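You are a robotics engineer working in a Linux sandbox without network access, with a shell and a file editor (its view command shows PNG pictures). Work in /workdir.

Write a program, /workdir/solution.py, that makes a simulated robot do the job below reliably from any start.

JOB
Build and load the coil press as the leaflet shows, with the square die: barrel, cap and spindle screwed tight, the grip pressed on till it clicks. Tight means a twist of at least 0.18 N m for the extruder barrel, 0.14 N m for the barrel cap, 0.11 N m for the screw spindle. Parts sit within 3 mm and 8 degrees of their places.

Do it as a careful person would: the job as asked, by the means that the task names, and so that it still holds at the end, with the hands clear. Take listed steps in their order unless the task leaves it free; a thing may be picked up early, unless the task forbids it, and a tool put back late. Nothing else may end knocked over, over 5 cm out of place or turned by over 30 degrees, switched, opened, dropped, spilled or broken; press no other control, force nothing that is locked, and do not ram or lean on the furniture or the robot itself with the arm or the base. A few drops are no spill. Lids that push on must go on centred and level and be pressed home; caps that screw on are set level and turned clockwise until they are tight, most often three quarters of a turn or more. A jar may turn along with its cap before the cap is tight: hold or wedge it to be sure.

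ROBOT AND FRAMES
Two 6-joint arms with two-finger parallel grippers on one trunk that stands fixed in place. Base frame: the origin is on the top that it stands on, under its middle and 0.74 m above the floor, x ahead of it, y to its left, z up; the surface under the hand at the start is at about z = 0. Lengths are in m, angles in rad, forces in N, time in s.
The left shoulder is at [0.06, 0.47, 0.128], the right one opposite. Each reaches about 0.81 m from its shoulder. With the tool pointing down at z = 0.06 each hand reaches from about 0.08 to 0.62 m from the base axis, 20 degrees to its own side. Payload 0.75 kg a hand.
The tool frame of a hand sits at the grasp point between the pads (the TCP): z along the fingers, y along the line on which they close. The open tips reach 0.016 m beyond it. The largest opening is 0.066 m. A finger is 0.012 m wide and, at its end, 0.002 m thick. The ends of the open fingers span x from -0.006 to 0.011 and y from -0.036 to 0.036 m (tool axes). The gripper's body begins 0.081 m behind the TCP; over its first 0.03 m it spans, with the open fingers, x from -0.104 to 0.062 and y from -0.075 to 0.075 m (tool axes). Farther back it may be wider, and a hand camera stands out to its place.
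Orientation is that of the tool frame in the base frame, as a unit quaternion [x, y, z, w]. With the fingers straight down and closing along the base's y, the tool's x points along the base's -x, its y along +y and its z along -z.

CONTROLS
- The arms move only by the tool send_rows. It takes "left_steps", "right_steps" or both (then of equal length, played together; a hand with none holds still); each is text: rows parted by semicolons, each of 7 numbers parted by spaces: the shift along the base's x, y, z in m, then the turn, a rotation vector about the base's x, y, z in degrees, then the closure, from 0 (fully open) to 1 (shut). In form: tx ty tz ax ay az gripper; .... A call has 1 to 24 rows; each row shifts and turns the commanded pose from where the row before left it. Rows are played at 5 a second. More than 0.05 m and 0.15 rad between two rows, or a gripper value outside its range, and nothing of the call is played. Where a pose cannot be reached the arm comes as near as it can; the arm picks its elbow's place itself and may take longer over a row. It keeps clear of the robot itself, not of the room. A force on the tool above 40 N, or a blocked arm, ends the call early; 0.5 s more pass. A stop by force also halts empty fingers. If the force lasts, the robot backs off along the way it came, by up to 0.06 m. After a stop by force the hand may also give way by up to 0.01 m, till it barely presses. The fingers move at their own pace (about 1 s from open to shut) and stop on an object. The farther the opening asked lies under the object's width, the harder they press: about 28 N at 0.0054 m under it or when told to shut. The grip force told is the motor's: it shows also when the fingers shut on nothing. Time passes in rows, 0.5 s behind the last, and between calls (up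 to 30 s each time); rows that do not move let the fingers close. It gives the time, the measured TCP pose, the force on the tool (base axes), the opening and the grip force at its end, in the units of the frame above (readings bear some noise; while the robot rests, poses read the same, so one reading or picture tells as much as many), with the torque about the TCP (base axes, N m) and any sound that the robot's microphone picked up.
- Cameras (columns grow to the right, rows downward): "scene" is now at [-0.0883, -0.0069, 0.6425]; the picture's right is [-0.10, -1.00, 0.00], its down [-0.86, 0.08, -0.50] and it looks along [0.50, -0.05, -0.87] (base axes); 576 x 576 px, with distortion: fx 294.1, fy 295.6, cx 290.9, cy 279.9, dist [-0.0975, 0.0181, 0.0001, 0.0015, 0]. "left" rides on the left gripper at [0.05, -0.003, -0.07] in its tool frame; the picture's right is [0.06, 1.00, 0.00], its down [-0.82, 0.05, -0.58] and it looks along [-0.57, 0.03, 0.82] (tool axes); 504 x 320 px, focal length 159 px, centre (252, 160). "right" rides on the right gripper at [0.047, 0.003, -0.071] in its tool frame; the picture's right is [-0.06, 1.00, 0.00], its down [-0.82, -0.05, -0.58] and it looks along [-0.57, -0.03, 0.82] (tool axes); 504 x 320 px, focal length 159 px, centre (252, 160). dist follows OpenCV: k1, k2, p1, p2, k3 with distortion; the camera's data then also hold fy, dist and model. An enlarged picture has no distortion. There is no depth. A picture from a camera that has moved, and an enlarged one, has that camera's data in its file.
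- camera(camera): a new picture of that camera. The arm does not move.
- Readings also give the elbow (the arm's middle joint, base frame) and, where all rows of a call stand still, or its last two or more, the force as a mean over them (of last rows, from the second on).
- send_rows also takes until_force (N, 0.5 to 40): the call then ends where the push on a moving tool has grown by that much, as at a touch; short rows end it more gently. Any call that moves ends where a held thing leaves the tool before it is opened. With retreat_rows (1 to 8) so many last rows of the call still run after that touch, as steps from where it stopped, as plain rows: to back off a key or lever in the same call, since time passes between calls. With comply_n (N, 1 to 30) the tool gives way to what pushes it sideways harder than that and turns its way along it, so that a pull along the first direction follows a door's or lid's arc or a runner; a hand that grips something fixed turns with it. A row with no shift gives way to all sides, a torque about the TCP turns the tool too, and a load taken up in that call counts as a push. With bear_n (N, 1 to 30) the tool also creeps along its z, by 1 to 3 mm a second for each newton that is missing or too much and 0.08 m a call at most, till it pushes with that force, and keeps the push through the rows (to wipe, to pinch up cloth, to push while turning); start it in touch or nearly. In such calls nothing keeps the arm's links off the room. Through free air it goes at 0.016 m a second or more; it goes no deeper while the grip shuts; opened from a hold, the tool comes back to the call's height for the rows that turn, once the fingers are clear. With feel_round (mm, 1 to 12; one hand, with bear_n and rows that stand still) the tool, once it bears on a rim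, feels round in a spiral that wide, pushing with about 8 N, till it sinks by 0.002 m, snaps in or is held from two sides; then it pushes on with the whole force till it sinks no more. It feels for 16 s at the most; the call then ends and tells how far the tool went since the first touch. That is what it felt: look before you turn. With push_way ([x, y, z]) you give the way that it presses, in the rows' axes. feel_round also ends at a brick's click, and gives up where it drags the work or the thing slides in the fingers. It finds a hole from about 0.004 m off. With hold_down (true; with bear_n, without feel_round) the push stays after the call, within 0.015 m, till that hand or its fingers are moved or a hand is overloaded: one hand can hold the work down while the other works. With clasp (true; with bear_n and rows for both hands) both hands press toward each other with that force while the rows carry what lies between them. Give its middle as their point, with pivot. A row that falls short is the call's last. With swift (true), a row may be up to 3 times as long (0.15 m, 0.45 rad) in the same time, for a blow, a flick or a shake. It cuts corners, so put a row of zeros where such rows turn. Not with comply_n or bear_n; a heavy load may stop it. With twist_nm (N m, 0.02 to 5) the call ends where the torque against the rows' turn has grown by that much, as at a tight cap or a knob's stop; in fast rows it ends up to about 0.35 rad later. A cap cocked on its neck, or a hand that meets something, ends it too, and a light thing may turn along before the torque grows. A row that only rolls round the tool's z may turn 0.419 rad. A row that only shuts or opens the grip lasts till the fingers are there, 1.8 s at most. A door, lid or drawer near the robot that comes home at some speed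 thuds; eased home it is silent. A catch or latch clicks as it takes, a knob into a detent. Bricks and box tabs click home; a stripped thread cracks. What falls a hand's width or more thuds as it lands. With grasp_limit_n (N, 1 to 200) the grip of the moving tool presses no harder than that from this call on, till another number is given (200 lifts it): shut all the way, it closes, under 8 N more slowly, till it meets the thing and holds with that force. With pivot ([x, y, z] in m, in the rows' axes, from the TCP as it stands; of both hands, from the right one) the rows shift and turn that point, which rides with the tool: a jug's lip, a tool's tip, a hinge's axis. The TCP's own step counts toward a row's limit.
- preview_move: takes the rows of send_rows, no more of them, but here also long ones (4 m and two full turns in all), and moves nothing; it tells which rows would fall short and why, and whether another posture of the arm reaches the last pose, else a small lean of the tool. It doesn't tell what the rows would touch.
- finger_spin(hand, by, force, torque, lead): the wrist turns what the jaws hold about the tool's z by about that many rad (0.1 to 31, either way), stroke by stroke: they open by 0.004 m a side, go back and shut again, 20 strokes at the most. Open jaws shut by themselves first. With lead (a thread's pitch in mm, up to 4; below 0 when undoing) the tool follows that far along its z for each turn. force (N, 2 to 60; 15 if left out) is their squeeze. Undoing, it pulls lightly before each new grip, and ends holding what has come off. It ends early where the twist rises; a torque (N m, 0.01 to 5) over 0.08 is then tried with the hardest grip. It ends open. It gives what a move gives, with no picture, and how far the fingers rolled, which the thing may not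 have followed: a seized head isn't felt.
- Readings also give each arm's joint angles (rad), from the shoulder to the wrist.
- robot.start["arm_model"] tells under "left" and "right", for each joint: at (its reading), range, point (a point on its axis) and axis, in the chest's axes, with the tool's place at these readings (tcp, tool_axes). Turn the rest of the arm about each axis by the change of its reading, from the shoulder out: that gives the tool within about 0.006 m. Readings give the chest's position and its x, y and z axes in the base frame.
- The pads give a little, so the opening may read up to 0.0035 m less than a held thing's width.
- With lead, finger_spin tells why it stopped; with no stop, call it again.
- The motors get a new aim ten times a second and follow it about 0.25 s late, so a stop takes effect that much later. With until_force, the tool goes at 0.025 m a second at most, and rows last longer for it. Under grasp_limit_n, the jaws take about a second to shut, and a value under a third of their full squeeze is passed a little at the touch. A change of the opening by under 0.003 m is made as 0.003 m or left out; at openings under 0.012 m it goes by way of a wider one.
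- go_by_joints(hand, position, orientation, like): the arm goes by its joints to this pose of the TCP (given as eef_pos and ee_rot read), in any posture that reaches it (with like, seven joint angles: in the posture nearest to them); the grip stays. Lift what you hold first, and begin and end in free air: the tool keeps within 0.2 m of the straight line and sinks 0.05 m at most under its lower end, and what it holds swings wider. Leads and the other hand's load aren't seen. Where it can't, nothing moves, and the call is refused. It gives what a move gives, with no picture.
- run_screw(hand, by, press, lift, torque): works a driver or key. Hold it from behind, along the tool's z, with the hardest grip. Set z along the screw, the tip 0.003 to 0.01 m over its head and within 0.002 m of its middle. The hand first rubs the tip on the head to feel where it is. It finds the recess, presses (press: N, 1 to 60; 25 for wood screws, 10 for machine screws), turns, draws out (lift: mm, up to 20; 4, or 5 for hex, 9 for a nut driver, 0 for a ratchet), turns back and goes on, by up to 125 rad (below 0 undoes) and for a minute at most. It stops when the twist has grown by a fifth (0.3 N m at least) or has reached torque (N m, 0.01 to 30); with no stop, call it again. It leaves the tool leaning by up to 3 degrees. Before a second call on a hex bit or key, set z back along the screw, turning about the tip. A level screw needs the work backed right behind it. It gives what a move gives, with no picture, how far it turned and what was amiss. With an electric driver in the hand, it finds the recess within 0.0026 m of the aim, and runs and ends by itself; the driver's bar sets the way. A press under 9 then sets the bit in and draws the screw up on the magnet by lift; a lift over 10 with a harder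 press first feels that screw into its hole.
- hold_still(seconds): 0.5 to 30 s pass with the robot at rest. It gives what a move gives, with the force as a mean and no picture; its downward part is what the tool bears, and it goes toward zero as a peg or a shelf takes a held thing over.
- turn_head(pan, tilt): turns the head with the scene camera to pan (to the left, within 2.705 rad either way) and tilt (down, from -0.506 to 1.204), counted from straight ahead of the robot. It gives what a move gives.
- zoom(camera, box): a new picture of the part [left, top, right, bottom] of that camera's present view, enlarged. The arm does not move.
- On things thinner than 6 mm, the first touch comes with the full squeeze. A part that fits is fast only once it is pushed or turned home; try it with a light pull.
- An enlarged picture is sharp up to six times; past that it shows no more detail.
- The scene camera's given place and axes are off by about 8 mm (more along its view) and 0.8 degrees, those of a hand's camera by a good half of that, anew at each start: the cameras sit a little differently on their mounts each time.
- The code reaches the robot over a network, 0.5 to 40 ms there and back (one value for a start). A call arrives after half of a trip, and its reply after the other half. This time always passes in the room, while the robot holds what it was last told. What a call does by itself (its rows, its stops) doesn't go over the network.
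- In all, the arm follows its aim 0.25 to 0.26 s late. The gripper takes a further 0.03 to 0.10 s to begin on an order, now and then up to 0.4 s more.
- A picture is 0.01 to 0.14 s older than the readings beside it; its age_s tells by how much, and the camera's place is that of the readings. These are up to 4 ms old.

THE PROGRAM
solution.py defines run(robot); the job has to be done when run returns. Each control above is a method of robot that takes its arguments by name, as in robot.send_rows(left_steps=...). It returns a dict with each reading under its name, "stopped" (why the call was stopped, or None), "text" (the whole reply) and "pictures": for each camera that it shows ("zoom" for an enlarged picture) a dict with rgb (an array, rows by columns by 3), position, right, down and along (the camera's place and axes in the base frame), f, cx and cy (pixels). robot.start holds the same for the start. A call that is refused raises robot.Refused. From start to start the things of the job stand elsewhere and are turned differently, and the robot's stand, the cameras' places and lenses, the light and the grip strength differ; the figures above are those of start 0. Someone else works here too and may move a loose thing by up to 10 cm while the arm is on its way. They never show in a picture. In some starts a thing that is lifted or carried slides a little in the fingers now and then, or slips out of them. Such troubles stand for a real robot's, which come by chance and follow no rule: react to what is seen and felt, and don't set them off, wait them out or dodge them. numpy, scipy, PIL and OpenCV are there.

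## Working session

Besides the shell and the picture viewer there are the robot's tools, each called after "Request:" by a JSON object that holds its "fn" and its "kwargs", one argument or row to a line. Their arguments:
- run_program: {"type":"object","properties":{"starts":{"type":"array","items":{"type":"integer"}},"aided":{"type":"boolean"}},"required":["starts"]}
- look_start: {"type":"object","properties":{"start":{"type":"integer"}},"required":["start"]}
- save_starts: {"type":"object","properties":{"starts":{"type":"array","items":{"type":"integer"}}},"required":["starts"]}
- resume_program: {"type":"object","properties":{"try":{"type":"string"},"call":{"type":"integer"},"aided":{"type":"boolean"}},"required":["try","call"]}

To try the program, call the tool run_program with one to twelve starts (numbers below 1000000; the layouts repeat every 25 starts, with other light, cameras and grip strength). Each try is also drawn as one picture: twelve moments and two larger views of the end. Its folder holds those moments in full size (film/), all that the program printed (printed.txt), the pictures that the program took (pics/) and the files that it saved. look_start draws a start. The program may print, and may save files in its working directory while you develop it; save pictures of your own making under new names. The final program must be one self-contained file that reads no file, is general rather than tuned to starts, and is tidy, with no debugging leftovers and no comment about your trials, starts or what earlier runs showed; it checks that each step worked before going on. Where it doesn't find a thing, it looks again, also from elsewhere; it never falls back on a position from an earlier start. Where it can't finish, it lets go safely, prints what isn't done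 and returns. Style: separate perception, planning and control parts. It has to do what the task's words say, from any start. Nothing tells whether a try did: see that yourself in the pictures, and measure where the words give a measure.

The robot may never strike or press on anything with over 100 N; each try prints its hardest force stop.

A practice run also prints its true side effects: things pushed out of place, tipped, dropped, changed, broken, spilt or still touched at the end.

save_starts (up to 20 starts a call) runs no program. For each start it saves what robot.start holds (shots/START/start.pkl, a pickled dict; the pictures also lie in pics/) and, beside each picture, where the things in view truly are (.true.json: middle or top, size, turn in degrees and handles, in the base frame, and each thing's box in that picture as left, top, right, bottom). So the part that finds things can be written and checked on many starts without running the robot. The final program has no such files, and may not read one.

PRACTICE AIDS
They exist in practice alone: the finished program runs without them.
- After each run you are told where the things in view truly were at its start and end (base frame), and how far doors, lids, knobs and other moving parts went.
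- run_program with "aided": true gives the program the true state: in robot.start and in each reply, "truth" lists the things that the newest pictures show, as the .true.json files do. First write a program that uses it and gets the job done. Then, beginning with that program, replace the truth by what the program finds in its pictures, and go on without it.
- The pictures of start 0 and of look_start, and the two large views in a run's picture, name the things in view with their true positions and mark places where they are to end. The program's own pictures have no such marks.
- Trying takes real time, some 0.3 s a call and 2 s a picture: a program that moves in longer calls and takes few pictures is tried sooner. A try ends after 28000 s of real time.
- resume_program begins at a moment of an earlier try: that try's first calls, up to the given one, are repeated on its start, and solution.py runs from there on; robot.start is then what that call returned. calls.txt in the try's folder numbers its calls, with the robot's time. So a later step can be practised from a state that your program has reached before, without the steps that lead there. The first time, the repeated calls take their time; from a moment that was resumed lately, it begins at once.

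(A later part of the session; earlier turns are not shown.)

```bash
cd /workdir && cat src/p2_vision.py
```

```text
# ======================================================================================
# Perception
# ======================================================================================

# Mean and spread of log(R/G), log(G/B) and log brightness over the picture's median.
COLOURS = {
    "brass": ((0.39, 1.10, 0.0), (0.14, 0.33, 3.0)),
    "red": ((1.05, 0.30, 0.0), (0.22, 0.17, 3.0)),
    "clay": ((0.78, 0.55, 0.0), (0.12, 0.14, 3.0)),
    "blue": ((-0.30, -0.45, 0.0), (0.25, 0.28, 3.0)),
    "green": ((-0.08, 0.28, -0.5), (0.09, 0.13, 0.8)),
    "white": ((0.12, 0.23, 0.45), (0.06, 0.08, 0.45)),
    "steel": ((0.14, 0.24, 0.0), (0.09, 0.11, 3.0)),
    "black": ((0.14, 0.18, -1.3), (0.14, 0.20, 0.6)),
}


class View:
    """An undistorted picture and the pose of its camera in the working frame."""

    def __init__(self, picture, pose=None):
        self.rgb = picture["rgb"]
        self.f = picture["f"]
        self.centre = np.array([picture["cx"], picture["cy"]]) - 0.5
        self.pose = pose or camera_pose(picture)
        self.size = np.array(self.rgb.shape[1::-1])
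        self.free = np.ones(self.rgb.shape[:2], np.uint8)
        self._maps = {}

    def project(self, points):
        local = (np.asarray(points) - self.pose.p) @ self.pose.R
        return self.f * local[..., :2] / np.maximum(local[..., 2:], 1e-3) + self.centre

    def ray(self, pixel):
        return self.pose.R @ np.append((np.asarray(pixel) - self.centre) / self.f, 1)

    def on_level(self, pixel, height):
        ray = self.ray(pixel)
        return self.pose.p + ray * (height - self.pose.p[2]) / ray[2]

    def pixel_size(self, point):
        return float((point - self.pose.p) @ self.pose.axis) / self.f

    def hide(self, points, margin=4):
        """Ignore from now on what lies behind the convex body that the points span."""
        hull = cv2.convexHull(np.clip(self.project(points), -9000, 9000).astype(np.int32))
        cv2.fillConvexPoly(self.free, hull, 0)
        cv2.polylines(self.free, [hull], True, 0, 2 * margin)
        self._maps = {}

    def shows(self, pixels):
        within = ((pixels > 3) & (pixels < self.size - 4)).all(-1)
        x, y = np.clip(np.round(pixels).astype(int), 0, self.size - 1).T
        return within & (self.free[y, x] > 0)

    @cached_property
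    def tone(self):
        return cv2.GaussianBlur(np.log(self.rgb.astype(np.float32) + 25), (0, 0), 1.0)

    @cached_property
    def chroma(self):
        level = np.log(cv2.GaussianBlur(self.rgb.astype(np.float32), (0, 0), 1.2) + 4)
        red, green, blue = cv2.split(level)
        return np.dstack([red - green, green - blue, green - np.percentile(green[::4, ::4], 60)])

    def likeness(self, colour):
        """How well each pixel fits one of the COLOURS, from 0 to 1."""
        if colour not in self._maps:
            mean, spread = np.float32(COLOURS[colour])
            off = (((self.chroma - mean) / spread) ** 2).sum(2)
            self._maps[colour] = 1 / (1 + (off / 3) ** 2)
        return self._maps[colour]

    def oriented_edges(self, shrink):
        """Edge evidence for eight directions of the normal, in a picture shrunk so often."""
        if shrink not in self._maps:
            small = shrunk(self.tone, shrink)
            gx, gy = cv2.Sobel(small, -1, 1, 0) / 8, cv2.Sobel(small, -1, 0, 1) / 8
            xx, yy, xy = (gx * gx).sum(2), (gy * gy).sum(2), (gx * gy).sum(2)
            hidden = shrunk(self.free.astype(np.float32), shrink) < 0.99
            maps = []
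            for twice in around(8):
                along = (xx - yy) * np.cos(twice) + 2 * xy * np.sin(twice)
                evidence = np.float32(np.maximum(along, 0) ** 2 / (xx + yy + 0.03 ** 2) ** 2)
                evidence = cv2.blur(cv2.dilate(evidence, np.ones((2, 2))), (2, 2), anchor=(0, 0))
                maps.append(np.where(hidden, np.float32(0.3), evidence))
            self._maps[shrink] = maps
        return self._maps[shrink]

    def nearest_edges(self, pixels, normals, spread):
        """For each pixel, the offset along its normal to the best edge, and its strength."""
        steps = np.arange(-int(2.5 * spread) - 3, int(2.5 * spread) + 4)
        across = normals[:, ::-1] * [1, -1]
        grid = (pixels[:, None, None] + normals[:, None, None] * steps[:, None, None]
                + across[:, None, None] * np.array([-2, 0, 2])[:, None])
        grid = grid.reshape(len(pixels), -1, 2).astype(np.float32)
        tones = cv2.remap(self.tone, grid, None, cv2.INTER_LINEAR, None, cv2.BORDER_REPLICATE)
        tones = tones.reshape(len(pixels), -1, 3, 3).mean(2)
        slope = np.linalg.norm(tones[:, 2:] - tones[:, :-2], axis=2) / 2
        before, here, after = slope[:, :-2], slope[:, 1:-1], slope[:, 2:]
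        strength = ((here >= before) & (here > after)) * here ** 2 / (here ** 2 + 0.025 ** 2)
        best = (strength * np.exp(-0.5 * (steps[2:-2] / spread) ** 2)).argmax(1)
        pick = np.arange(len(pixels)), best
        bend = np.minimum(before[pick] - 2 * here[pick] + after[pick], -1e-9)
        offsets = steps[2:-2][best] + np.clip(0.5 * (before[pick] - after[pick]) / bend, -1, 1)
        return offsets, strength[pick] * self.shows(pixels + normals * offsets[:, None])


def camera_pose(picture):
    axes = np.column_stack([picture["right"], picture["down"], picture["along"]])
    return Pose(Rotation.from_matrix(axes).as_matrix(), picture["position"])


def shrunk(image, times):
    rows, columns = image.shape[0] // times, image.shape[1] // times
    return cv2.resize(image[:rows * times, :columns * times], (columns, rows),
                      interpolation=cv2.INTER_AREA)


@dataclass
class Sighting:
    pose: Pose
    edges: float = 0.0      # share of the expected edges that the picture bears out
    colour: float = 0.0     # share of the body that has the expected colour
    shown: float = 0.0      # share of the edges that nothing hides

    @property
    def score(self):
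        return self.edges * (0.4 + 0.6 * self.colour) * min(1.0, 0.4 + self.shown)


def edges_in_picture(view, shape, pose, spacing):
    """The shape's visible edge points, about spacing pixels apart: place, pixel and normal."""
    step = max(spacing * view.pixel_size(pose(shape.hull.mean(0))), 0.0005)
    points, tangents = shape.edges(pose.inv(view.pose.p), step)
    points = pose(points)
    pixels = view.project(points)
    along = view.project(points + 1e-4 * tangents @ pose.R.T) - pixels
    along /= np.linalg.norm(along, axis=1, keepdims=True) + 1e-12
    return points, pixels, along[:, ::-1] * [1, -1]


def slide_to_match(view, shape, colour, pose, radius):
    """Shift a pose across the line of sight, by radius at most, to where it fits best."""
    middle = pose(shape.hull.mean(0))
    size = view.pixel_size(middle)
    shrink = int(np.clip(round(0.0008 / size), 1, 4))
    reach = int(min(radius / (size * shrink), 110)) + 1
    _, pixels, normals = edges_in_picture(view, shape, pose, 4 * shrink)
    maps = view.oriented_edges(shrink)
    bins = np.round(np.arctan2(normals[:, 1], normals[:, 0]) / np.pi * 8).astype(int) % 8

    def gather(layers, places, outside):
        total = np.full((2 * reach + 1,) * 2, outside * len(places), np.float32)
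        for layer, (x, y) in zip(layers, np.round((places + 0.5) / shrink - 0.5).astype(int)):
            patch = layer[max(y - reach, 0):max(y + reach + 1, 0),
                          max(x - reach, 0):max(x + reach + 1, 0)]
            top, left = max(reach - y, 0), max(reach - x, 0)
            total[top:top + patch.shape[0], left:left + patch.shape[1]] += patch - outside
        return total / max(len(places), 1)

    score = gather([maps[b] for b in bins], pixels, 0.15)
    if colour:
        tint = shrunk(np.where(view.free, view.likeness(colour), np.float32(0.4)), shrink)
        core = view.project(pose(shape.core))
        score *= 0.3 + 0.7 * gather([tint] * len(core), core, 0.2)
    row, column = np.unravel_index(score.argmax(), score.shape)
    pixel = view.project(middle) + shrink * np.array([column - reach, row - reach])
    shift = view.pose.p + view.ray(pixel) * size * view.f - middle
    return float(score.max()), pose.shifted(shift)


def fit_edges(view, shape, pose, spreads, prior=None, place_sd=0.02, tilt_sd=0.2):
    """Refine a pose until the shape's edges lie on the picture's, held loosely to a prior."""
    prior = prior or pose
    middle = shape.hull.mean(0)
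    for spread in spreads:
        points, pixels, normals = edges_in_picture(view, shape, pose, 4)
        if view.shows(pixels).sum() < 8:
            break
        offsets, weights = view.nearest_edges(pixels, normals, spread)
        weights = weights * view.shows(pixels)
        local = (points - view.pose.p) @ view.pose.R
        depth = local[:, 2:]
        slope = np.hstack([normals, -(normals * local[:, :2]).sum(1, keepdims=True) / depth])
        slope = slope * view.f / depth @ view.pose.R.T
        centre = pose(middle)
        jacobian = np.hstack([slope, np.cross(points - centre, slope)])
        pull = 2 * spread ** 2 / np.repeat([place_sd, tilt_sd], 3) ** 2
        wanted = np.r_[prior(middle) - centre, rotvec(prior.R @ pose.R.T)]
        step = np.zeros(6)
        for _ in range(4):
            trust = weights / (1 + ((offsets - jacobian @ step) / (0.5 * spread)) ** 2)
            step = np.linalg.solve(jacobian.T * trust @ jacobian + np.diag(pull),
                                   jacobian.T @ (trust * offsets) + pull * wanted)
        pose = pose.turned(rot(step[3:]), centre).shifted(step[:3])
    return pose


def judge(view, shape, colour, pose):
    _, pixels, normals = edges_in_picture(view, shape, pose, 3)
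    shown = view.shows(pixels)
    if shown.sum() < 8:
        return Sighting(pose)
    offsets, strength = view.nearest_edges(pixels[shown], normals[shown], 1.5)
    tint = 1.0
    if colour:
        core = view.project(pose(shape.core))
        x, y = np.round(core[view.shows(core)]).astype(int).T
        tint = float(view.likeness(colour)[y, x].mean()) if len(x) else 0.5
    return Sighting(pose, float((strength * np.exp(-0.5 * offsets ** 2)).mean()), tint,
                    float(shown.mean()))


def locate(view, shape, colour, guesses, radius, place_sd=0.02, tilt_sd=0.2, keep=4):
    """The best sighting of a shape within radius of any of the guessed poses."""
    middle = shape.hull.mean(0)
    if radius > 0:
        slid = sorted((slide_to_match(view, shape, colour, guess, radius) for guess in guesses),
                      key=lambda match: -match[0])
        guesses = [pose for _, pose in slid[:keep]]
    wide = float(np.clip(0.0016 / view.pixel_size(guesses[0](middle)), 2.5, 7))

    def refine(pose, prior, first):
        spreads = np.geomspace(first, 1.3, 3 + int(first))
        return judge(view, shape, colour,
                     fit_edges(view, shape, pose, spreads, prior, place_sd, tilt_sd)), prior

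    best, prior = max((refine(pose, pose, wide) for pose in guesses), key=lambda s: s[0].score)
    sight = best.pose(middle) - view.pose.p
    for share in (-0.05, -0.02, 0.02, 0.05):
        if abs(share) * norm(sight) < 2 * place_sd:
            other, _ = refine(best.pose.shifted(share * sight), prior, max(wide / 2, 2))
            best = max(best, other, key=lambda s: s.score)
    return best


def find_mount(view, opening):
    """The hand camera's true pose in the tool frame, from where it sees the fingers."""
    guesses = [Pose(p=depth * view.pose.axis) for depth in np.arange(-0.02, 0.021, 0.002)]
    fingers = locate(view, finger_outline(opening), None, guesses, 0.02, 0.006, 0.004, keep=5)
    return fingers.pose.inv @ view.pose, fingers.edges


def fit_offsets(chain, sightings, stand):
    """Joint zero errors that make all sightings of the upright stand agree, and its place.

    A sighting is the joint angles as read and the stand's pose in the tool frame.
    """
    doubt = np.radians([2.5, 1.5, 1.5, 5, 4, 4])

    def misfit(unknown):
        offsets, boss = unknown[:6], unknown[6:]
        seen = [chain.forward(q + offsets) @ pose for q, pose in sightings]
        return np.concatenate([offsets / doubt, (boss - stand.at(0.06)) / [0.008, 0.008, 0.003],
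                               *(np.r_[(pose.at(0.06) - boss) / 0.0007, pose.axis[:2] / 0.008]
                                 for pose in seen)])

    fit = least_squares(misfit, np.r_[np.zeros(6), stand.at(0.06)], x_scale=0.01)
    fit = least_squares(misfit, fit.x, x_scale=0.01, loss="soft_l1")
    return fit.x[:6], Pose(stand.R, fit.x[6:] - 0.06 * Z), float(np.median(np.abs(fit.fun[9:])))
```

```bash
cd /workdir && cat src/p3_planning.py
```

```text
# ======================================================================================
# Planning
# ======================================================================================

JOINTS = [0, 1, 3, 4, 5, 6]     # the readings list a third joint that these arms lack


class Chain:
    """Kinematics of one arm: waist, shoulder, elbow and a spherical wrist."""

    def __init__(self, start, hand):
        model = start["arm_model"][hand]
        points = np.array(model["point"]) + start["chest position"]
        at = np.array(model["at"])[JOINTS]
        self.limits = np.array(model["range"])[JOINTS]
        self.sense = np.sign(model["axis"][0][2])
        self.shoulder = points[1]
        upper = points[3] - points[1]
        self.upper, self.fore = norm(upper), norm(points[5] - points[3])
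        self.hand = norm(np.add(model["tcp"], start["chest position"]) - points[5])
        self.crook = np.arctan2(upper @ heading(self.sense * at[0]), upper[2]) - at[1]

    def links(self, q):
        """The elbow's place, the wrist's place and the tool's pose."""
        waist = rot_z(self.sense * q[0])
        elbow = self.shoulder + waist @ rot_y(q[1] + self.crook)[:, 2] * self.upper
        forearm = waist @ rot_y(q[1] + q[2])
        wrist = elbow + forearm[:, 2] * self.fore
        R = forearm @ rot_z(self.sense * q[3]) @ rot_y(q[4]) @ rot_z(self.sense * q[5])
        return elbow, wrist, Pose(R, wrist + R[:, 2] * self.hand)

    def forward(self, q):
        return self.links(q)[2]

    def stretch(self, pose):
        """How much of its full length the arm needs for a pose."""
        return norm(pose.at(-self.hand) - self.shoulder) / (self.upper + self.fore)

    def inverse(self, pose):
        """Joint angles for a pose, or as near to it as the arm stretches."""
        wrist = pose.at(-self.hand) - self.shoulder
        azimuth, out, span = np.arctan2(wrist[1], wrist[0]), norm(wrist[:2]), norm(wrist)
        cosine = (self.upper ** 2 + span ** 2 - self.fore ** 2) / (2 * self.upper * span)
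        upper = np.arctan2(out, wrist[2]) - np.arccos(np.clip(cosine, -1, 1))
        fore = np.arctan2(out - self.upper * np.sin(upper), wrist[2] - self.upper * np.cos(upper))
        rest = (rot_z(azimuth) @ rot_y(fore)).T @ pose.R
        return np.array([self.sense * azimuth, upper - self.crook, fore - upper + self.crook,
                         self.sense * np.arctan2(rest[1, 2], rest[0, 2]),
                         np.arccos(np.clip(rest[2, 2], -1, 1)),
                         self.sense * np.arctan2(rest[2, 1], -rest[2, 0])])

    def strain(self, pose):
        """How awkward a pose is: 0 is easy, infinity is out of range or singular."""
        q, stretch = self.inverse(pose), self.stretch(pose)
        room = np.minimum(q - self.limits[:, 0], self.limits[:, 1] - q).min()
        if not 0.3 < stretch < 0.975 or room < 0.17 or q[4] < 0.2:
            return np.inf
        return (12 * max(stretch - 0.87, 0) + 1.5 * max(0.6 - q[4], 0) + max(0.5 - room, 0)
                + 0.1 * abs(q[3]) + 0.05 * abs(q[5]))

    def facing(self, point, lean=0.0, roll=0.0, swing=0.0):
        """A tool pose: pointing down, leant outward (or swung aside from that), rolled."""
        out = point - self.shoulder
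        R = rot_z(np.arctan2(out[1], out[0]) + swing) @ rot_y(np.pi - lean) @ rot_z(roll)
        return Pose(R, point)


def hand_spheres(opening, load=()):
    """The gripper, and the points of what it holds, as rows of x, y, z, radius."""
    body = [(x, y, z) for x in np.linspace(-0.104, 0.062, 8) for y in np.linspace(-0.075, 0.075, 7)
            for z in (-0.081, -0.111) if x > -0.06 or abs(y) < 0.04]
    points = np.vstack([finger_points(opening, 1), finger_points(opening, -1), body,
                        np.reshape(load, (-1, 3))])
    bulges = [(0.05, 0, -0.07, 0.014), (-0.075, 0, -0.125, 0.035), (0, 0, -0.135, 0.05),
              (0, 0, -0.17, 0.045)]
    return np.vstack([np.column_stack([points, np.zeros(len(points))]), bulges])


def arm_spheres(chain, q, hand):
    elbow, wrist, tool = chain.links(q)
    return np.vstack([np.column_stack([tool(hand[:, :3]), hand[:, 3]]),
                      np.linspace([*wrist, 0.042], [*elbow, 0.048], 9),
                      np.linspace([*elbow, 0.05], [*chain.shoulder, 0.065], 7)[1:-2]])


class World:
    """Where everything stands, as far as it is known."""

    def __init__(self):
        self.places = {}        # pose of each loose or built-in part, and of the fixtures
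        self.built = []

    def clearance(self, spheres, ignore=()):
        """The least gap between the spheres and the table or any thing not ignored."""
        points, radii = spheres[:, :3], spheres[:, 3]
        gap = float((points[:, 2] - radii).min())
        for thing, pose in self.places.items():
            if thing not in ignore:
                local = pose.inv(points)
                low, high = thing.shape.bounds
                near = np.maximum(low - local, local - high).max(1) - radii < min(gap, 0.05)
                if near.any():
                    gap = min(gap, float((thing.shape.distance(local[near]) - radii[near]).min()))
        return gap


def joint_span(a, b):
    return float((np.abs(b - a) * [2.2, 2.2, 1.6, 1, 1, 0.8]).max())


class Planner:
    """Finds postures and routes for one arm that keep clear of the world and the other arm."""

    def __init__(self, world, arm, other):
        self.world, self.arm, self.chain = world, arm, arm.chain
        self.other = arm_spheres(other.chain, other.q, other.spheres())
        self.hand = arm.spheres()

    def gap(self, q, hand=None, ignore=()):
        spheres = arm_spheres(self.chain, q, self.hand if hand is None else hand)
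        apart = cdist(spheres[:, :3], self.other[:, :3]) - spheres[:, 3:] - self.other[:, 3]
        return min(self.world.clearance(spheres, ignore), float(apart.min()) - 0.01)

    def route(self, goal, margin=0.025):
        """Joint postures that lead to the goal posture, raising the arm where need be."""
        start = self.arm.q
        ends = [(q, min(self.gap(q), margin) - 0.003) for q in (start, goal)]

        def clear(a, b):
            return all(self.gap(q) >= min(margin, *(gap + 0.06 * joint_span(q, end)
                                                    for end, gap in ends))
                       for q in np.linspace(a, b, 2 + int(joint_span(a, b) / 0.05)))

        def raised(q, by):
            return np.clip(q + by * np.array([0, -1, 0.2, 0, 0.5, 0]), *self.chain.limits.T)

        lifts = sorted(product((0, 0.12, 0.25, 0.45, 0.7), repeat=2), key=sum)
        detours = [[raised(start, a), raised(goal, b)] for a, b in lifts]
        chance = np.random.default_rng(0)
        for a, b in lifts[3:] * 3:
            via = raised((start + goal) / 2, 0.4) + chance.normal(0, 0.3, 6) * [1, 1, 1, 0, 0, 0]
            detours.append([raised(start, a), via, raised(goal, b)])
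        for detour in detours:
            corners = [start, *detour, goal]
            if all(clear(a, b) for a, b in zip(corners, corners[1:])):
                return corners[1:]
        raise Trouble(f"the {self.arm.hand} arm has no free way")

    def viewpoints(self, point, distances=(0.085,)):
        """Tool poses from which the hand's camera sees a point well, the easiest first."""
        found = []
        for distance, lean, roll, swing in product(distances, (0, 0.3, 0.6, 0.9),
                                                   np.arange(-3, 4) * 0.85, (0, -0.7, 0.7)):
            if swing and not lean:
                continue
            tool = self.chain.facing(point, lean, roll, swing) @ Pose(p=(-0.015, 0, -distance))
            cost = self.chain.strain(tool)
            slant = angle_between(point - tool(self.arm.mount.p), -Z)
            if cost < np.inf and slant < 1.05 and self.gap(self.chain.inverse(tool)) > 0.03:
                found.append((cost + 0.6 * max(slant - 0.4, 0) + 0.2 * lean + 3 * distance, tool))
        return [tool for _, tool in sorted(found, key=lambda entry: entry[0])]
```

```bash
cd /workdir && cat src/p4_control.py src/p5_job.py src/dv3.py
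```

```text
# ======================================================================================
# Control
# ======================================================================================

FULL_OPENING = 0.066
DROOP = np.array([0, -20.5, -6, 0, 0, 0]) / 1000        # mean of command minus reading
PLAY = np.array([2.2, 16, 7.6, 2.4, 2.8, 3.3]) / 1000   # half of each joint's dead band


class Link:
    """Passes calls to the robot and keeps the newest readings."""

    def __init__(self, robot):
        self.robot, self.now = robot, robot.start

    def __call__(self, control, **arguments):
        reply = getattr(self.robot, control)(**arguments)
        if "left_eef_pos" in reply:
            self.now = reply
        return reply


class Arm:
    """One arm with its camera. Its poses are corrected for the joints' zero errors."""

    def __init__(self, link, hand):
        self.link, self.hand = link, hand
        self.chain = Chain(link.now, hand)
        self.offsets = np.zeros(6)      # true joint angles minus their readings
        self.slack = np.zeros(6)        # where each command stands in its dead band
        self.closure = 0.0
        self.lens = link.now["pictures"][hand]
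        self.mount = self.read_pose.inv @ camera_pose(self.lens)
        self.part, self.held = None, None       # what it holds, and where in the tool frame

    def read(self, name):
        return self.link.now[f"{self.hand}_{name}"]

    @property
    def read_pose(self):
        return Pose(Rotation.from_quat(self.read("ee_rot")).as_matrix(), self.read("eef_pos"))

    @property
    def q(self):
        return self.chain.inverse(self.read_pose) + self.offsets

    @property
    def pose(self):
        return self.chain.forward(self.q)

    @property
    def opening(self):
        return self.read("opening")

    def spheres(self):
        load = self.held(self.part.shape.hull) if self.part else ()
        return hand_spheres(self.opening, load)

    def send(self, steps, **options):
        """Play rows of shift and turn; returns why they were stopped, if they were."""
        for first in range(0, len(steps), 24):
            rows = [" ".join(f"{v:.6f}" for v in (*step[:3], *np.degrees(step[3:]), self.closure))
                    for step in steps[first:first + 24]]
            reply = self.link("send_rows", **{f"{self.hand}_steps": ";".join(rows)}, **options)
            if reply["stopped"]:
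                self.relax()
                return reply["stopped"]
        return None

    def relax(self):
        """Note that the robot has put the command onto the measured pose."""
        self.slack = np.clip(-DROOP, -PLAY, PLAY)

    def follow(self, path, rest=1, **options):
        """Go through joint postures, one a row, taking up the dead bands on the way."""
        start = last = self.q
        slack = self.slack
        aims = [start + slack]
        for q in path:
            moving = np.abs(q - last) > 0.25 * np.sqrt(PLAY * 0.002)
            slack = np.where(moving, np.sign(q - last) * PLAY, slack)
            last = np.where(moving, q, last)
            aims.append(last + slack)
        poses = [self.chain.forward(aim - self.offsets + DROOP) for aim in aims]
        steps = []
        for a, b in zip(poses, poses[1:]):
            step = np.r_[b.p - a.p, rotvec(b.R @ a.R.T)]
            count = 1 + int(max(norm(step[:3]) / 0.048, norm(step[3:]) / 0.145))
            steps += [step / count] * count
        stopped = self.send(steps + [np.zeros(6)] * rest, **options)
        if not stopped:
            moved = (np.abs(self.q - start) > 0.004) & (np.abs(slack) == PLAY)
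            self.slack = np.where(moved, slack, np.clip(aims[-1] - self.q, -PLAY, PLAY))
        return stopped

    def line(self, goal, step=0.012, **options):
        """Go straight to a pose, by about step a row."""
        start = self.pose
        span = max(norm(goal.p - start.p), 0.15 * norm(rotvec(goal.R @ start.R.T)))
        count = 1 + int(span / step)
        path = [self.chain.inverse(start.toward(goal, (i + 1) / count)) for i in range(count)]
        return self.follow(path, **options)

    def settle(self, goal, tolerance=0.001, point=TIP, tries=5):
        """Go to a pose and correct until a point of the tool frame is where it should be."""
        for _ in range(tries):
            if (norm(goal(point) - self.pose(point)) < tolerance
                    and norm(rotvec(goal.R @ self.pose.R.T)) < 0.008 + 4 * tolerance):
                break
            if stopped := self.line(goal):
                return stopped
        return None

    def travel(self, postures):
        """Go by the joints through some postures, easing in and out."""
        corners = np.array([self.q, *postures])
        marks = np.r_[0, np.cumsum([joint_span(a, b) + 1e-9 for a, b in zip(corners, corners[1:])])]
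        share = np.linspace(0, 1, 3 + int(marks[-1] / 0.08))[1:]
        along = marks[-1] * (share - 0.12 * np.sin(2 * np.pi * share))
        return self.follow(np.column_stack([np.interp(along, marks, q) for q in corners.T]))

    def open(self, width=FULL_OPENING):
        self.closure = float(np.clip(1 - width / FULL_OPENING, 0, 1))
        self.send([np.zeros(6)])
        if self.part:
            self.relax()
        self.part = self.held = None

    def shut(self, squeeze):
        self.closure = 1.0
        self.send([np.zeros(6)], grasp_limit_n=squeeze)

    def look(self, points=None, margin=0.0):
        """A view from the hand, enlarged on some points, with the fingers hidden in it."""
        tool = self.pose
        view = take_view(self.link, self.hand, View(self.lens, tool @ self.mount), points, margin)
        for side in (1, -1):
            view.hide(tool(finger_points(self.opening, side)), 2)
        return view


def take_view(link, camera, whole, points, margin):
    """A new picture of a camera whose whole view is given, enlarged to show some points."""
    share, centre = 1.0, whole.size / 2
    if points is not None:
        pixels = whole.project(points)
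        extent = np.ptp(pixels, axis=0) + 2 * margin / max(whole.pixel_size(points.mean(0)), 1e-4)
        share = np.clip((extent / whole.size).max(), 1 / 5.5, 1)
        centre = (pixels.min(0) + pixels.max(0)) / 2
    half = whole.size * share / 2
    centre = np.clip(centre, half, whole.size - half)
    box = [float(v) for v in (*(centre - half), *(centre + half))]
    return View(link("zoom", camera=camera, box=box)["pictures"]["zoom"], whole.pose)


# ======================================================================================
# The job
# ======================================================================================

def leaning(pose, by, about, count=4):
    """The pose, and the pose tipped to several sides about a point."""
    return [pose] + [pose.turned(rot(by * heading(a)), about) for a in around(count)]


class Workshop:
    """The robot's arms together with what it knows of the table."""

    def __init__(self, robot):
        self.link = Link(robot)
        self.world = World()
        self.arms = [Arm(self.link, "left"), Arm(self.link, "right")]

    def other(self, arm):
        return self.arms[arm is self.arms[0]]

    def planner(self, arm):
        return Planner(self.world, arm, self.other(arm))

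    def go(self, arm, tool):
        """Bring the tool to a pose through free air."""
        if stopped := arm.travel(self.planner(arm).route(arm.chain.inverse(tool))):
            raise Trouble(stopped)

    def park(self, arm):
        side = np.sign(arm.chain.shoulder[1])
        self.go(arm, arm.chain.facing(arm.chain.shoulder + [0.24, 0.12 * side, 0.15]))

    def sight(self, arm, part, guesses, radius, **spreads):
        """Look for a part near some guessed poses with a hand's camera."""
        outline = part.shape.hull[:32 * len(part.shape.tubes)]
        view = arm.look(np.vstack([guess(outline) for guess in guesses]), radius + 0.005)
        if arm.part and arm.part is not part:
            view.hide((arm.pose @ arm.held)(arm.part.shape.hull))
        return locate(view, part.shape, part.colour, guesses, radius, **spreads)

    def calibrate(self, arm):
        """Find the arm's joint zero errors from several views of the stand."""
        stand = self.world.places[STAND]
        choices = self.planner(arm).viewpoints(stand.at(0.06), (0.08, 0.13))
        taken, sightings = [], []
        while choices and len(taken) < 12:
            tool = choices[0] if not taken else max(choices, key=lambda tool: min(
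                joint_span(arm.chain.inverse(tool), q) for q in taken) - arm.chain.strain(tool))
            choices.remove(tool)
            taken.append(arm.chain.inverse(tool))
            self.go(arm, tool)
            doubt = (0.07, 0.035, 0.02)[min(len(sightings), 2)]
            seen = self.sight(arm, STAND, leaning(stand, 1.5 * doubt, stand.at(0.06)), doubt)
            if seen.edges < 0.55:
                continue
            sightings.append((arm.q - arm.offsets, arm.pose.inv @ seen.pose))
            arm.offsets, stand, misfit = fit_offsets(arm.chain, sightings, self.world.places[STAND])
            if len(sightings) >= 7:
                break
        print(arm.hand, len(taken), len(sightings), np.degrees(arm.offsets).round(1), stand.p.round(4), round(misfit, 2))
        self.world.places[STAND] = stand
"""Practice wrappers round prog."""
from dv import *
import prog
from dv2 import truth
LOG=[]; CROPS=[]
_call=Link.__call__
def call(s,control,**k):
    r=_call(s,control,**k); LOG.append((control,k,{a:b for a,b in r.items() if a not in('pictures','truth')})); return r
Link.__call__=call
_locate=prog.locate; NAMES={id(p.shape):p.name for p in vars(prog).values() if isinstance(p,Part)}
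def locate2(view,shape,colour,*a,**k):
    s=_locate(view,shape,colour,*a,**k)
    im=draw(view,shape,s.pose,k=320/view.rgb.shape[0]); im=cv2.copyMakeBorder(im,0,0,0,504-im.shape[1],0)
    cv2.putText(im,'%d #%d %s e%.2f c%.2f s%.2f'%(len(CROPS),len(LOG),NAMES.get(id(shape),''),s.edges,s.colour,s.shown),(3,13),0,0.45,(0,255,255),1,cv2.LINE_AA); CROPS.append(im); return s
prog.locate=locate2
def dump(robot):
    pickle.dump(({a:b for a,b in robot.start.items()},LOG),open('log.pkl','wb')); os.makedirs('c',exist_ok=True)
    for i,im in enumerate(CROPS): cv2.imwrite('c/%03d.jpg'%i,im)
BOARD=Part('board',None,block(340,130,12)); BLOCK=Part('block',None,block(22.5,22.5,28))
LEAF=Part('leaflet',None,Shape(boxes=[((-210,-96+i*16.5,0),(210,-96+(i+1)*16.5+8,27*(i+1))) for i in range(10)]))
MAST=Part('mast',None,Shape(tubes=[(0,700,0,45)]))
def from_truth(w,T):
    def flat(n,z=None):
        t=T[n]; return Pose(rot_z(np.radians(t['yaw'])),[*t['centre'][:2],t['foot_top_z'][0] if z is None else z])
    w.world.places[STAND]=flat('extruder stand'); B=w.world.places[BOARD]=flat('coil press ware board'); w.world.places[BLOCK]=B@Pose(p=[.275,.072,.012])
    w.world.places[LEAF]=flat('coil press leaflet'); w.world.places[MAST]=Pose(p=[0,0,0])
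    for p in ORDER:
        t=T[p.name]; w.world.places[p]=Pose(rot_z(np.radians(t['yaw'])),np.array(t['centre'])-Z*p.height/2)
def start(robot,mounts=None):
    w=Workshop(robot)
    for a in w.arms: a.mount,e=find_mount(View(a.lens,a.mount),a.opening)
    from_truth(w,truth(robot.start)); return w
def show(a,tag=''):
    P=a.pose; print(tag,a.hand[0],'t',a.link.now['t'],P.p*1000,np.degrees(P.axis[:2]),'F',a.read('wrist_force'),'M',a.read('moment'),'op',a.opening,a.read('finger_force'),a.link.now['stopped'] or '')
def guesses(c,part,lying,yaw=0):
    h=part.height
    if lying: return [Pose(turn_onto(Z,heading(a)+Z*e),c-unit(heading(a)+Z*e)*h/2) for a in around(24) for e in (-.12,.12)]
    return [Pose(turn_onto(Z,a)@rot_z(yaw),c-unit(a)*h/2) for a in [Z]+[Z+.45*heading(a) for a in around(8)]]
def axial(pose,z,R0):
    R=turn_onto(R0[:,2],-pose.axis)@R0
    return Pose(R,pose.at(z)-R@TIP)
def pick_axial(w,a,part,roll=0,flat=True):
    p=w.world.places[part]; c=p.at(part.height/2); w.go(a,w.planner(a).viewpoints(c)[0]); a.open()
    p=w.sight(a,part,guesses(c,part,False,p.yaw),.025).pose
    if flat: p=Pose(rot_z(p.yaw),p.at(part.height)-Z*part.height)
    G=axial(p,part.hold,a.chain.facing(c,0,roll).R); U=G.shifted(-G.axis*(part.height-part.hold+.012)); w.go(a,U); a.settle(U,.002)
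    p=w.sight(a,part,[p],.006,tilt_sd=.01 if flat else .2).pose; G=axial(p,part.hold,G.R); a.settle(G,.0008); print(part.name,'off',G.inv(a.pose(TIP))*1000-TIP*1000,p.p*1000)
    a.shut(part.squeeze); show(a,'shut'); a.held=a.pose.inv@p; a.part=part; del w.world.places[part]
    a.line(a.pose.shifted(Z*.04)); inhand(w,a)
def inhand(w,a):
    s=w.sight(a,a.part,[a.pose@a.held],.004); h2=a.pose.inv@s.pose; print('held',a.held.p*1000,a.held.axis,h2.p*1000,h2.axis,a.opening,round(s.edges,2)); a.held=h2
def align(a,goal,keep_yaw=False,R0=None):
    part=(a.pose if R0 is None else Pose(R0))@a.held
    R=goal.R@part.R.T if keep_yaw else turn_onto(part.axis,goal.axis)
    return Pose(R@part.R,goal.p)@a.held.inv
def peek(w,a,rim,target=STAND,back=.04):
    S=w.world.places[STAND]; G=align(a,S@Pose(p=[0,0,rim+.02]),R0=a.chain.facing(S.p).R); G=G.shifted(-G.R[:,0]*back); w.go(a,G)
    Pp=w.world.places[target]; s=w.sight(a,target,[Pp],.008,tilt_sd=.005); print('peek',(s.pose.p-Pp.p)*1000,s.pose.axis,round(s.edges,2))
    top=target.height; return Pose(S.R,s.pose.at(top)-Z*((Pp.p-S.p)[2]+top))
def lower(w,a,S,rim,to,yaw=False):
    if yaw: S=S@Pose(rot_z(round(((a.pose@a.held).yaw-S.yaw)/(np.pi/2))*np.pi/2))
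    G=align(a,S@Pose(p=[0,0,rim]),yaw); a.settle(G.shifted(Z*.018),.002); a.settle(G.shifted(Z*.004),.0005,a.held.p); print('off',(a.pose(a.held.p)-G(a.held.p))*1000)
    G2=G.shifted(Z*(to-rim)); a.line(G2,.002); show(a,'down'); print('off',(a.pose(a.held.p)-G2(a.held.p))*1000)
def leave(w,a,S,up=.03):
    part=a.part; p=a.pose@a.held; a.open(min(a.opening+.014,.066)); a.line(a.pose.shifted(Z*up)); a.open()
    s=w.sight(a,part,[Pose(p.R,S.at(part.seat))],.006); r=S.inv@s.pose; print('rel',r.p*1000,r.axis,np.degrees(r.yaw).round(1),round(s.edges,2)); w.world.places[part]=s.pose
```

```bash
cd /workdir && cat solution.py build.py lg.py cr.py src/dv.py; ls exp runs shots/8 shots/8/pics; cat shots/8/pics/*scene.true.json | head -c 5000
```

```text
import sys; sys.path.insert(0,'/workdir/src')
from dv3 import *
def run(robot):
    try:
        w=start(robot); A,R=w.arms
        A.offsets=np.radians([1.8,0,.6,-7,-.2,-.8]); R.offsets=np.radians([.6,0,0,.3,-2,2.7])
        w.park(R); a=A
        for part in (RING,DIE):
            pick_axial(w,a,part); S=peek(w,a,.068); w.world.places[STAND]=S; lower(w,a,S,.068,part.seat,part is DIE); inhand(w,a); leave(w,a,S)
    finally: dump(robot)
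import glob,sys
src=''.join(open(f).read() for f in sorted(glob.glob('/workdir/src/p[0-9]_*.py')))
open('/workdir/src/prog.py','w').write(src)
if len(sys.argv)>1: open('/workdir/solution.py','w').write(src)
import sys,pickle,glob,numpy as np
from scipy.spatial.transform import Rotation
np.set_printoptions(precision=1, suppress=True, linewidth=220)
d=sorted(glob.glob('/workdir/runs/%03d_*'%int(sys.argv[1])))[0]; h=sys.argv[2]; a,b=int(sys.argv[3]),int(sys.argv[4])
st,log=pickle.load(open(d+'/log.pkl','rb'))
for i,(n,k,r) in list(enumerate(log))[a:b]:
    if 'left_eef_pos' not in r: print(i,n); continue
    rows=k.get(h+'_steps'); s=''
    if rows: W=np.array([[float(x) for x in w.split()] for w in rows.split(';')]); s='%d %s g%.2f'%(len(W),W[:,:6].sum(0)*[1e3,1e3,1e3,1,1,1],W[-1,6])
    elif n=='send_rows': s='other'
    R=Rotation.from_quat(r[h+'_ee_rot']).as_matrix()
    print(i,n[:6],'t%.1f'%r['t'],s,{x:y for x,y in k.items() if 'steps' not in x and x!='hand'} or '','->',np.array(r[h+'_eef_pos'])*1e3,np.degrees(R[:2,2]),'F',np.round(r[h+'_wrist_force']).astype(int),'op %.1f %.0f'%(r[h+'_opening']*1e3,r[h+'_finger_force']),(r['stopped'] or '')[:90])
import sys,glob,cv2,numpy as np
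d=sorted(glob.glob('/workdir/runs/%s'%(sys.argv[1] if '_' in sys.argv[1] else '%03d_*'%int(sys.argv[1]))))[0]
F=sorted(glob.glob(d+'/c/*.jpg')); idx=[]
for a in sys.argv[2:]:
    idx+=list(range(len(F)))[slice(*[int(x) if x else None for x in a.split(':')])] if ':' in a else [int(a)]
ims=[cv2.imread(F[i]) for i in idx]; nc=3 if len(ims)<=9 else 4
if nc==4: ims=[cv2.resize(i,None,fx=.75,fy=.75,interpolation=cv2.INTER_AREA) for i in ims]
ims+=[ims[0]*0]*(-len(ims)%nc); cv2.imwrite('/workdir/view/a.png',np.vstack([np.hstack(ims[j:j+nc]) for j in range(0,len(ims),nc)])); print(len(F))
"""Practice helpers."""
import pickle,glob,json,time,sys,os
from prog import *
np.set_printoptions(precision=2, suppress=True, linewidth=200)
def draw(v,shape,pose,im=None,k=1.5,col=(0,255,0)):
    if im is None: im=cv2.resize(v.rgb[:,:,::-1],None,fx=k,fy=k,interpolation=cv2.INTER_CUBIC)
    _,U,_=edges_in_picture(v,shape,pose,4)
    for u,s in zip(U,v.shows(U)):
        if np.abs(u).max()<5000: cv2.circle(im,tuple(int(x) for x in ((u+.5)*k-.5)*16),11,col if s else (255,0,255),-1,cv2.LINE_AA,4)
    return im
def crop(v,shape,pose,size=380,txt=''):
    u=v.project(pose(shape.hull)); c=(u.max(0)+u.min(0))/2; k=float(np.clip(size/(np.ptp(u,axis=0).max()*1.25),0.7,5))
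    im=draw(v,shape,pose,k=k); im=cv2.getRectSubPix(im,(size,size),tuple(float(x) for x in np.clip(c*k,0,np.array(im.shape[1::-1])-1)))
    cv2.putText(im,txt,(3,13),0,0.42,(0,255,255),1,cv2.LINE_AA); return im
def mont(ims,nc,f='view/a.png'):
    ims=list(ims)
    while len(ims)%nc: ims.append(ims[0]*0)
    cv2.imwrite('/workdir/'+f,np.vstack([np.hstack(ims[i:i+nc]) for i in range(0,len(ims),nc)]))
def dims(views,poses,make,prm,free,colour=None):
    """Fit shape dimensions and poses together."""
    from scipy.optimize import least_squares
    prm=dict(prm); mk=lambda x:make(type('o',(),{**prm,**dict(zip(free,x))})); x=np.array([prm[k] for k in free],float); K=len(x)
    for sig in (4,3,3,2,2,1.5,1.5,1.2,1.2):
        A=np.zeros((K+6*len(views),)*2); b=np.zeros(len(A)); sh=mk(x)
        for i,(v,P) in enumerate(zip(views,poses)):
            W,u,n=edges_in_picture(v,sh,P,3); d,w=v.nearest_edges(u,n,sig); w=w*v.shows(u)/(1+(d/(.5*sig))**2)
            z=(W-v.pose.p)@v.pose.R; G=np.c_[n,-(n*z[:,:2]).sum(1)/z[:,2]]*v.f/z[:,2:]@v.pose.R.T
            L=P.inv(W); r=np.hypot(L[:,0],L[:,1]); J=np.zeros((len(W),len(A)))
            for j in range(K):
                s2=mk(x+np.eye(K)[j]); dL=np.zeros_like(L)
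                for (z0,r0),(z1,r1) in zip(sh.circles,s2.circles):
                    m=(abs(L[:,2]-z0)<1e-6)&(abs(r-r0)<1e-6); dL[m]=np.c_[L[m,:2]*(r1/r0-1),np.full(m.sum(),z1-z0)]
                for (z0,z1,r0),(_,_,r1) in zip(sh.flanks,s2.flanks):
                    m=(L[:,2]>z0+1e-6)&(L[:,2]<z1-1e-6)&(abs(r-r0)<1e-6); dL[m,:2]=L[m,:2]*(r1/r0-1)
                J[:,j]=(G*(dL@P.R.T)).sum(1)
            J[:,K+6*i:K+6*i+6]=np.c_[G,np.cross(W-P.p,G)]; A+=J.T@(J*w[:,None]); b+=J.T@(w*d)
        s=np.linalg.solve(A+np.diag([3.]*K+([1e4]*3+[1e2]*3)*len(views)),b); x=x+s[:K]
        poses=[Pose(rot(s[K+6*i+3:K+6*i+6])@P.R,P.p+s[K+6*i:K+6*i+3]) for i,P in enumerate(poses)]
    return {k:round(float(a),2) for k,a in zip(free,x)},mk(x),poses
exp:
a1.py
a2.py
a3.py
a4.py
a5.py
a6.py
a7.py
a8.py
a9.py
b1.py
c1.py
d1.py
d2.py
d3.py
d4.pkl
d4.py
d5.py
mount8.pkl
stand.pkl

runs:
002_start1
004_start8
005_start0
006_start8
007_start8
008_start1
009_start0
010_start9
011_start8
012_start33
012_start58
012_start8
013_start1
013_start15
013_start8
014_start8

shots/8:
pics
start.pkl

shots/8/pics:
000_left.json
000_left.png
000_left.true.json
000_right.json
000_right.png
000_right.true.json
000_scene.json
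000_scene.png
000_scene.true.json
{"time_s": 0.0, "things": [{"name": "extruder stand", "centre": [0.17, -0.025, 0.046], "size": [0.15, 0.11, 0.068], "yaw": -90.0, "tilt": 0, "foot_top_z": [0.012, 0.08], "box": [284, 257, 351, 308]}, {"name": "sealing ring", "centre": [0.21, 0.245, 0.023], "size": [0.056, 0.056, 0.005], "yaw": -90.0, "tilt": 0, "foot_top_z": [0.02, 0.025], "box": [198, 245, 221, 266]}, {"name": "square die", "centre": [0.12, 0.195, 0.023], "size": [0.037, 0.037, 0.009], "yaw": -90.0, "tilt": 0, "foot_top_z": [0.018, 0.027], "box": [214, 283, 231, 300]}, {"name": "terracotta clay plug", "centre": [0.236, -0.213, 0.024], "size": [0.032, 0.032, 0.024], "yaw": 29.0, "tilt": 0, "foot_top_z": [0.012, 0.036], "box": [389, 256, 405, 271]}, {"name": "white clay plug", "centre": [0.13, -0.137, 0.024], "size": [0.032, 0.032, 0.024], "yaw": 170.0, "tilt": 0, "foot_top_z": [0.012, 0.036], "box": [359, 294, 375, 310]}, {"name": "extruder piston", "centre": [0.034, -0.185, 0.01], "size": [0.032, 0.032, 0.02], "yaw": 180.0, "tilt": 0, "foot_top_z": [0.0, 0.02], "box": [378, 339, 395, 355]}, {"name": "extruder barrel", "centre": [0.022, 0.281, 0.029], "size": [0.054, 0.054, 0.095], "yaw": 123.0, "tilt": 86, "foot_top_z": [-0.007, 0.066], "box": [158, 303, 195, 353]}, {"name": "barrel cap", "centre": [0.33, -0.169, 0.02], "size": [0.053, 0.053, 0.022], "yaw": 162.0, "tilt": 22, "foot_top_z": [-0.003, 0.042], "box": [367, 221, 389, 240]}, {"name": "screw spindle", "centre": [0.297, -0.283, 0.024], "size": [0.028, 0.028, 0.078], "yaw": -8.0, "tilt": 81, "foot_top_z": [0.0, 0.048], "box": [408, 240, 436, 252]}, {"name": "black hand grip", "centre": [0.194, -0.317, 0.022], "size": [0.056, 0.056, 0.02], "yaw": -40.0, "tilt": 0, "foot_top_z": [0.012, 0.032], "box": [427, 272, 453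, 297]}, {"name": "coil press leaflet", "centre": [0.493, 0.004, 0.133], "size": [0.42, 0.193, 0.265], "yaw": -88.0, "tilt": 0, "foot_top_z": [0.0, 0.265], "box": [234, 77, 413, 214]}, {"name": "coil press ware board", "centre": [0.19, -0.025, 0.02], "size": [0.68, 0.26, 0.04], "yaw": -90.0, "tilt": 0, "foot_top_z": [0.0, 0.04], "box": [171, 219, 463, 344]}, {"name": "strap die", "centre": [0.12, 0.125, 0.023], "size": [0.037, 0.036, 0.009], "yaw": -90.0, "tilt": 0, "foot_top_z": [0.018, 0.027], "box": [244, 287, 261, 303]}, {"name": "round die", "centre": [0.12, 0.265, 0.023], "size": [0.037, 0.037, 0.009], "yaw": -90.0, "tilt": 0, "foot_top_z": [0.018, 0.027], "box": [185, 280, 202, 296]}, {"name": "blue towel", "centre": [0.377, 0.441, 0.019], "corners": [[0.261, 0.514, 0.005], [0.273, 0.41, 0.011], [0.484, 0.376, 0.002], [0.445, 0.525, 0.012]], "top_z": 0.059, "own_corners": [[0.434, 0.523, 0.001], [0.484, 0.376, 0.002], [0.388, 0.366, 0.029], [0.263, 0.481, 0.001]], "lies_open": 0.25, "box": [120, 166, 191, 241]}, {"name": "teal t-shirt", "centre": [0.318, -0.515, 0.035], "corners": [[0.209, -0.446, 0.003], [0.329, -0.628, 0.01], [0.426, -0.573, 0.004], [0.34, -0.425, 0.012]], "top_z": 0.129, "own_corners": [[0.238, -0.509, 0.002], [0.317, -0.489, 0.001], [0.336, -0.613, 0.001], [0.258, -0.441, 0.003]], "lies_open": 0.18, "neck": [0.411, -0.567, 0.002], "box": [468, 210, 549, 293]}]}
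```

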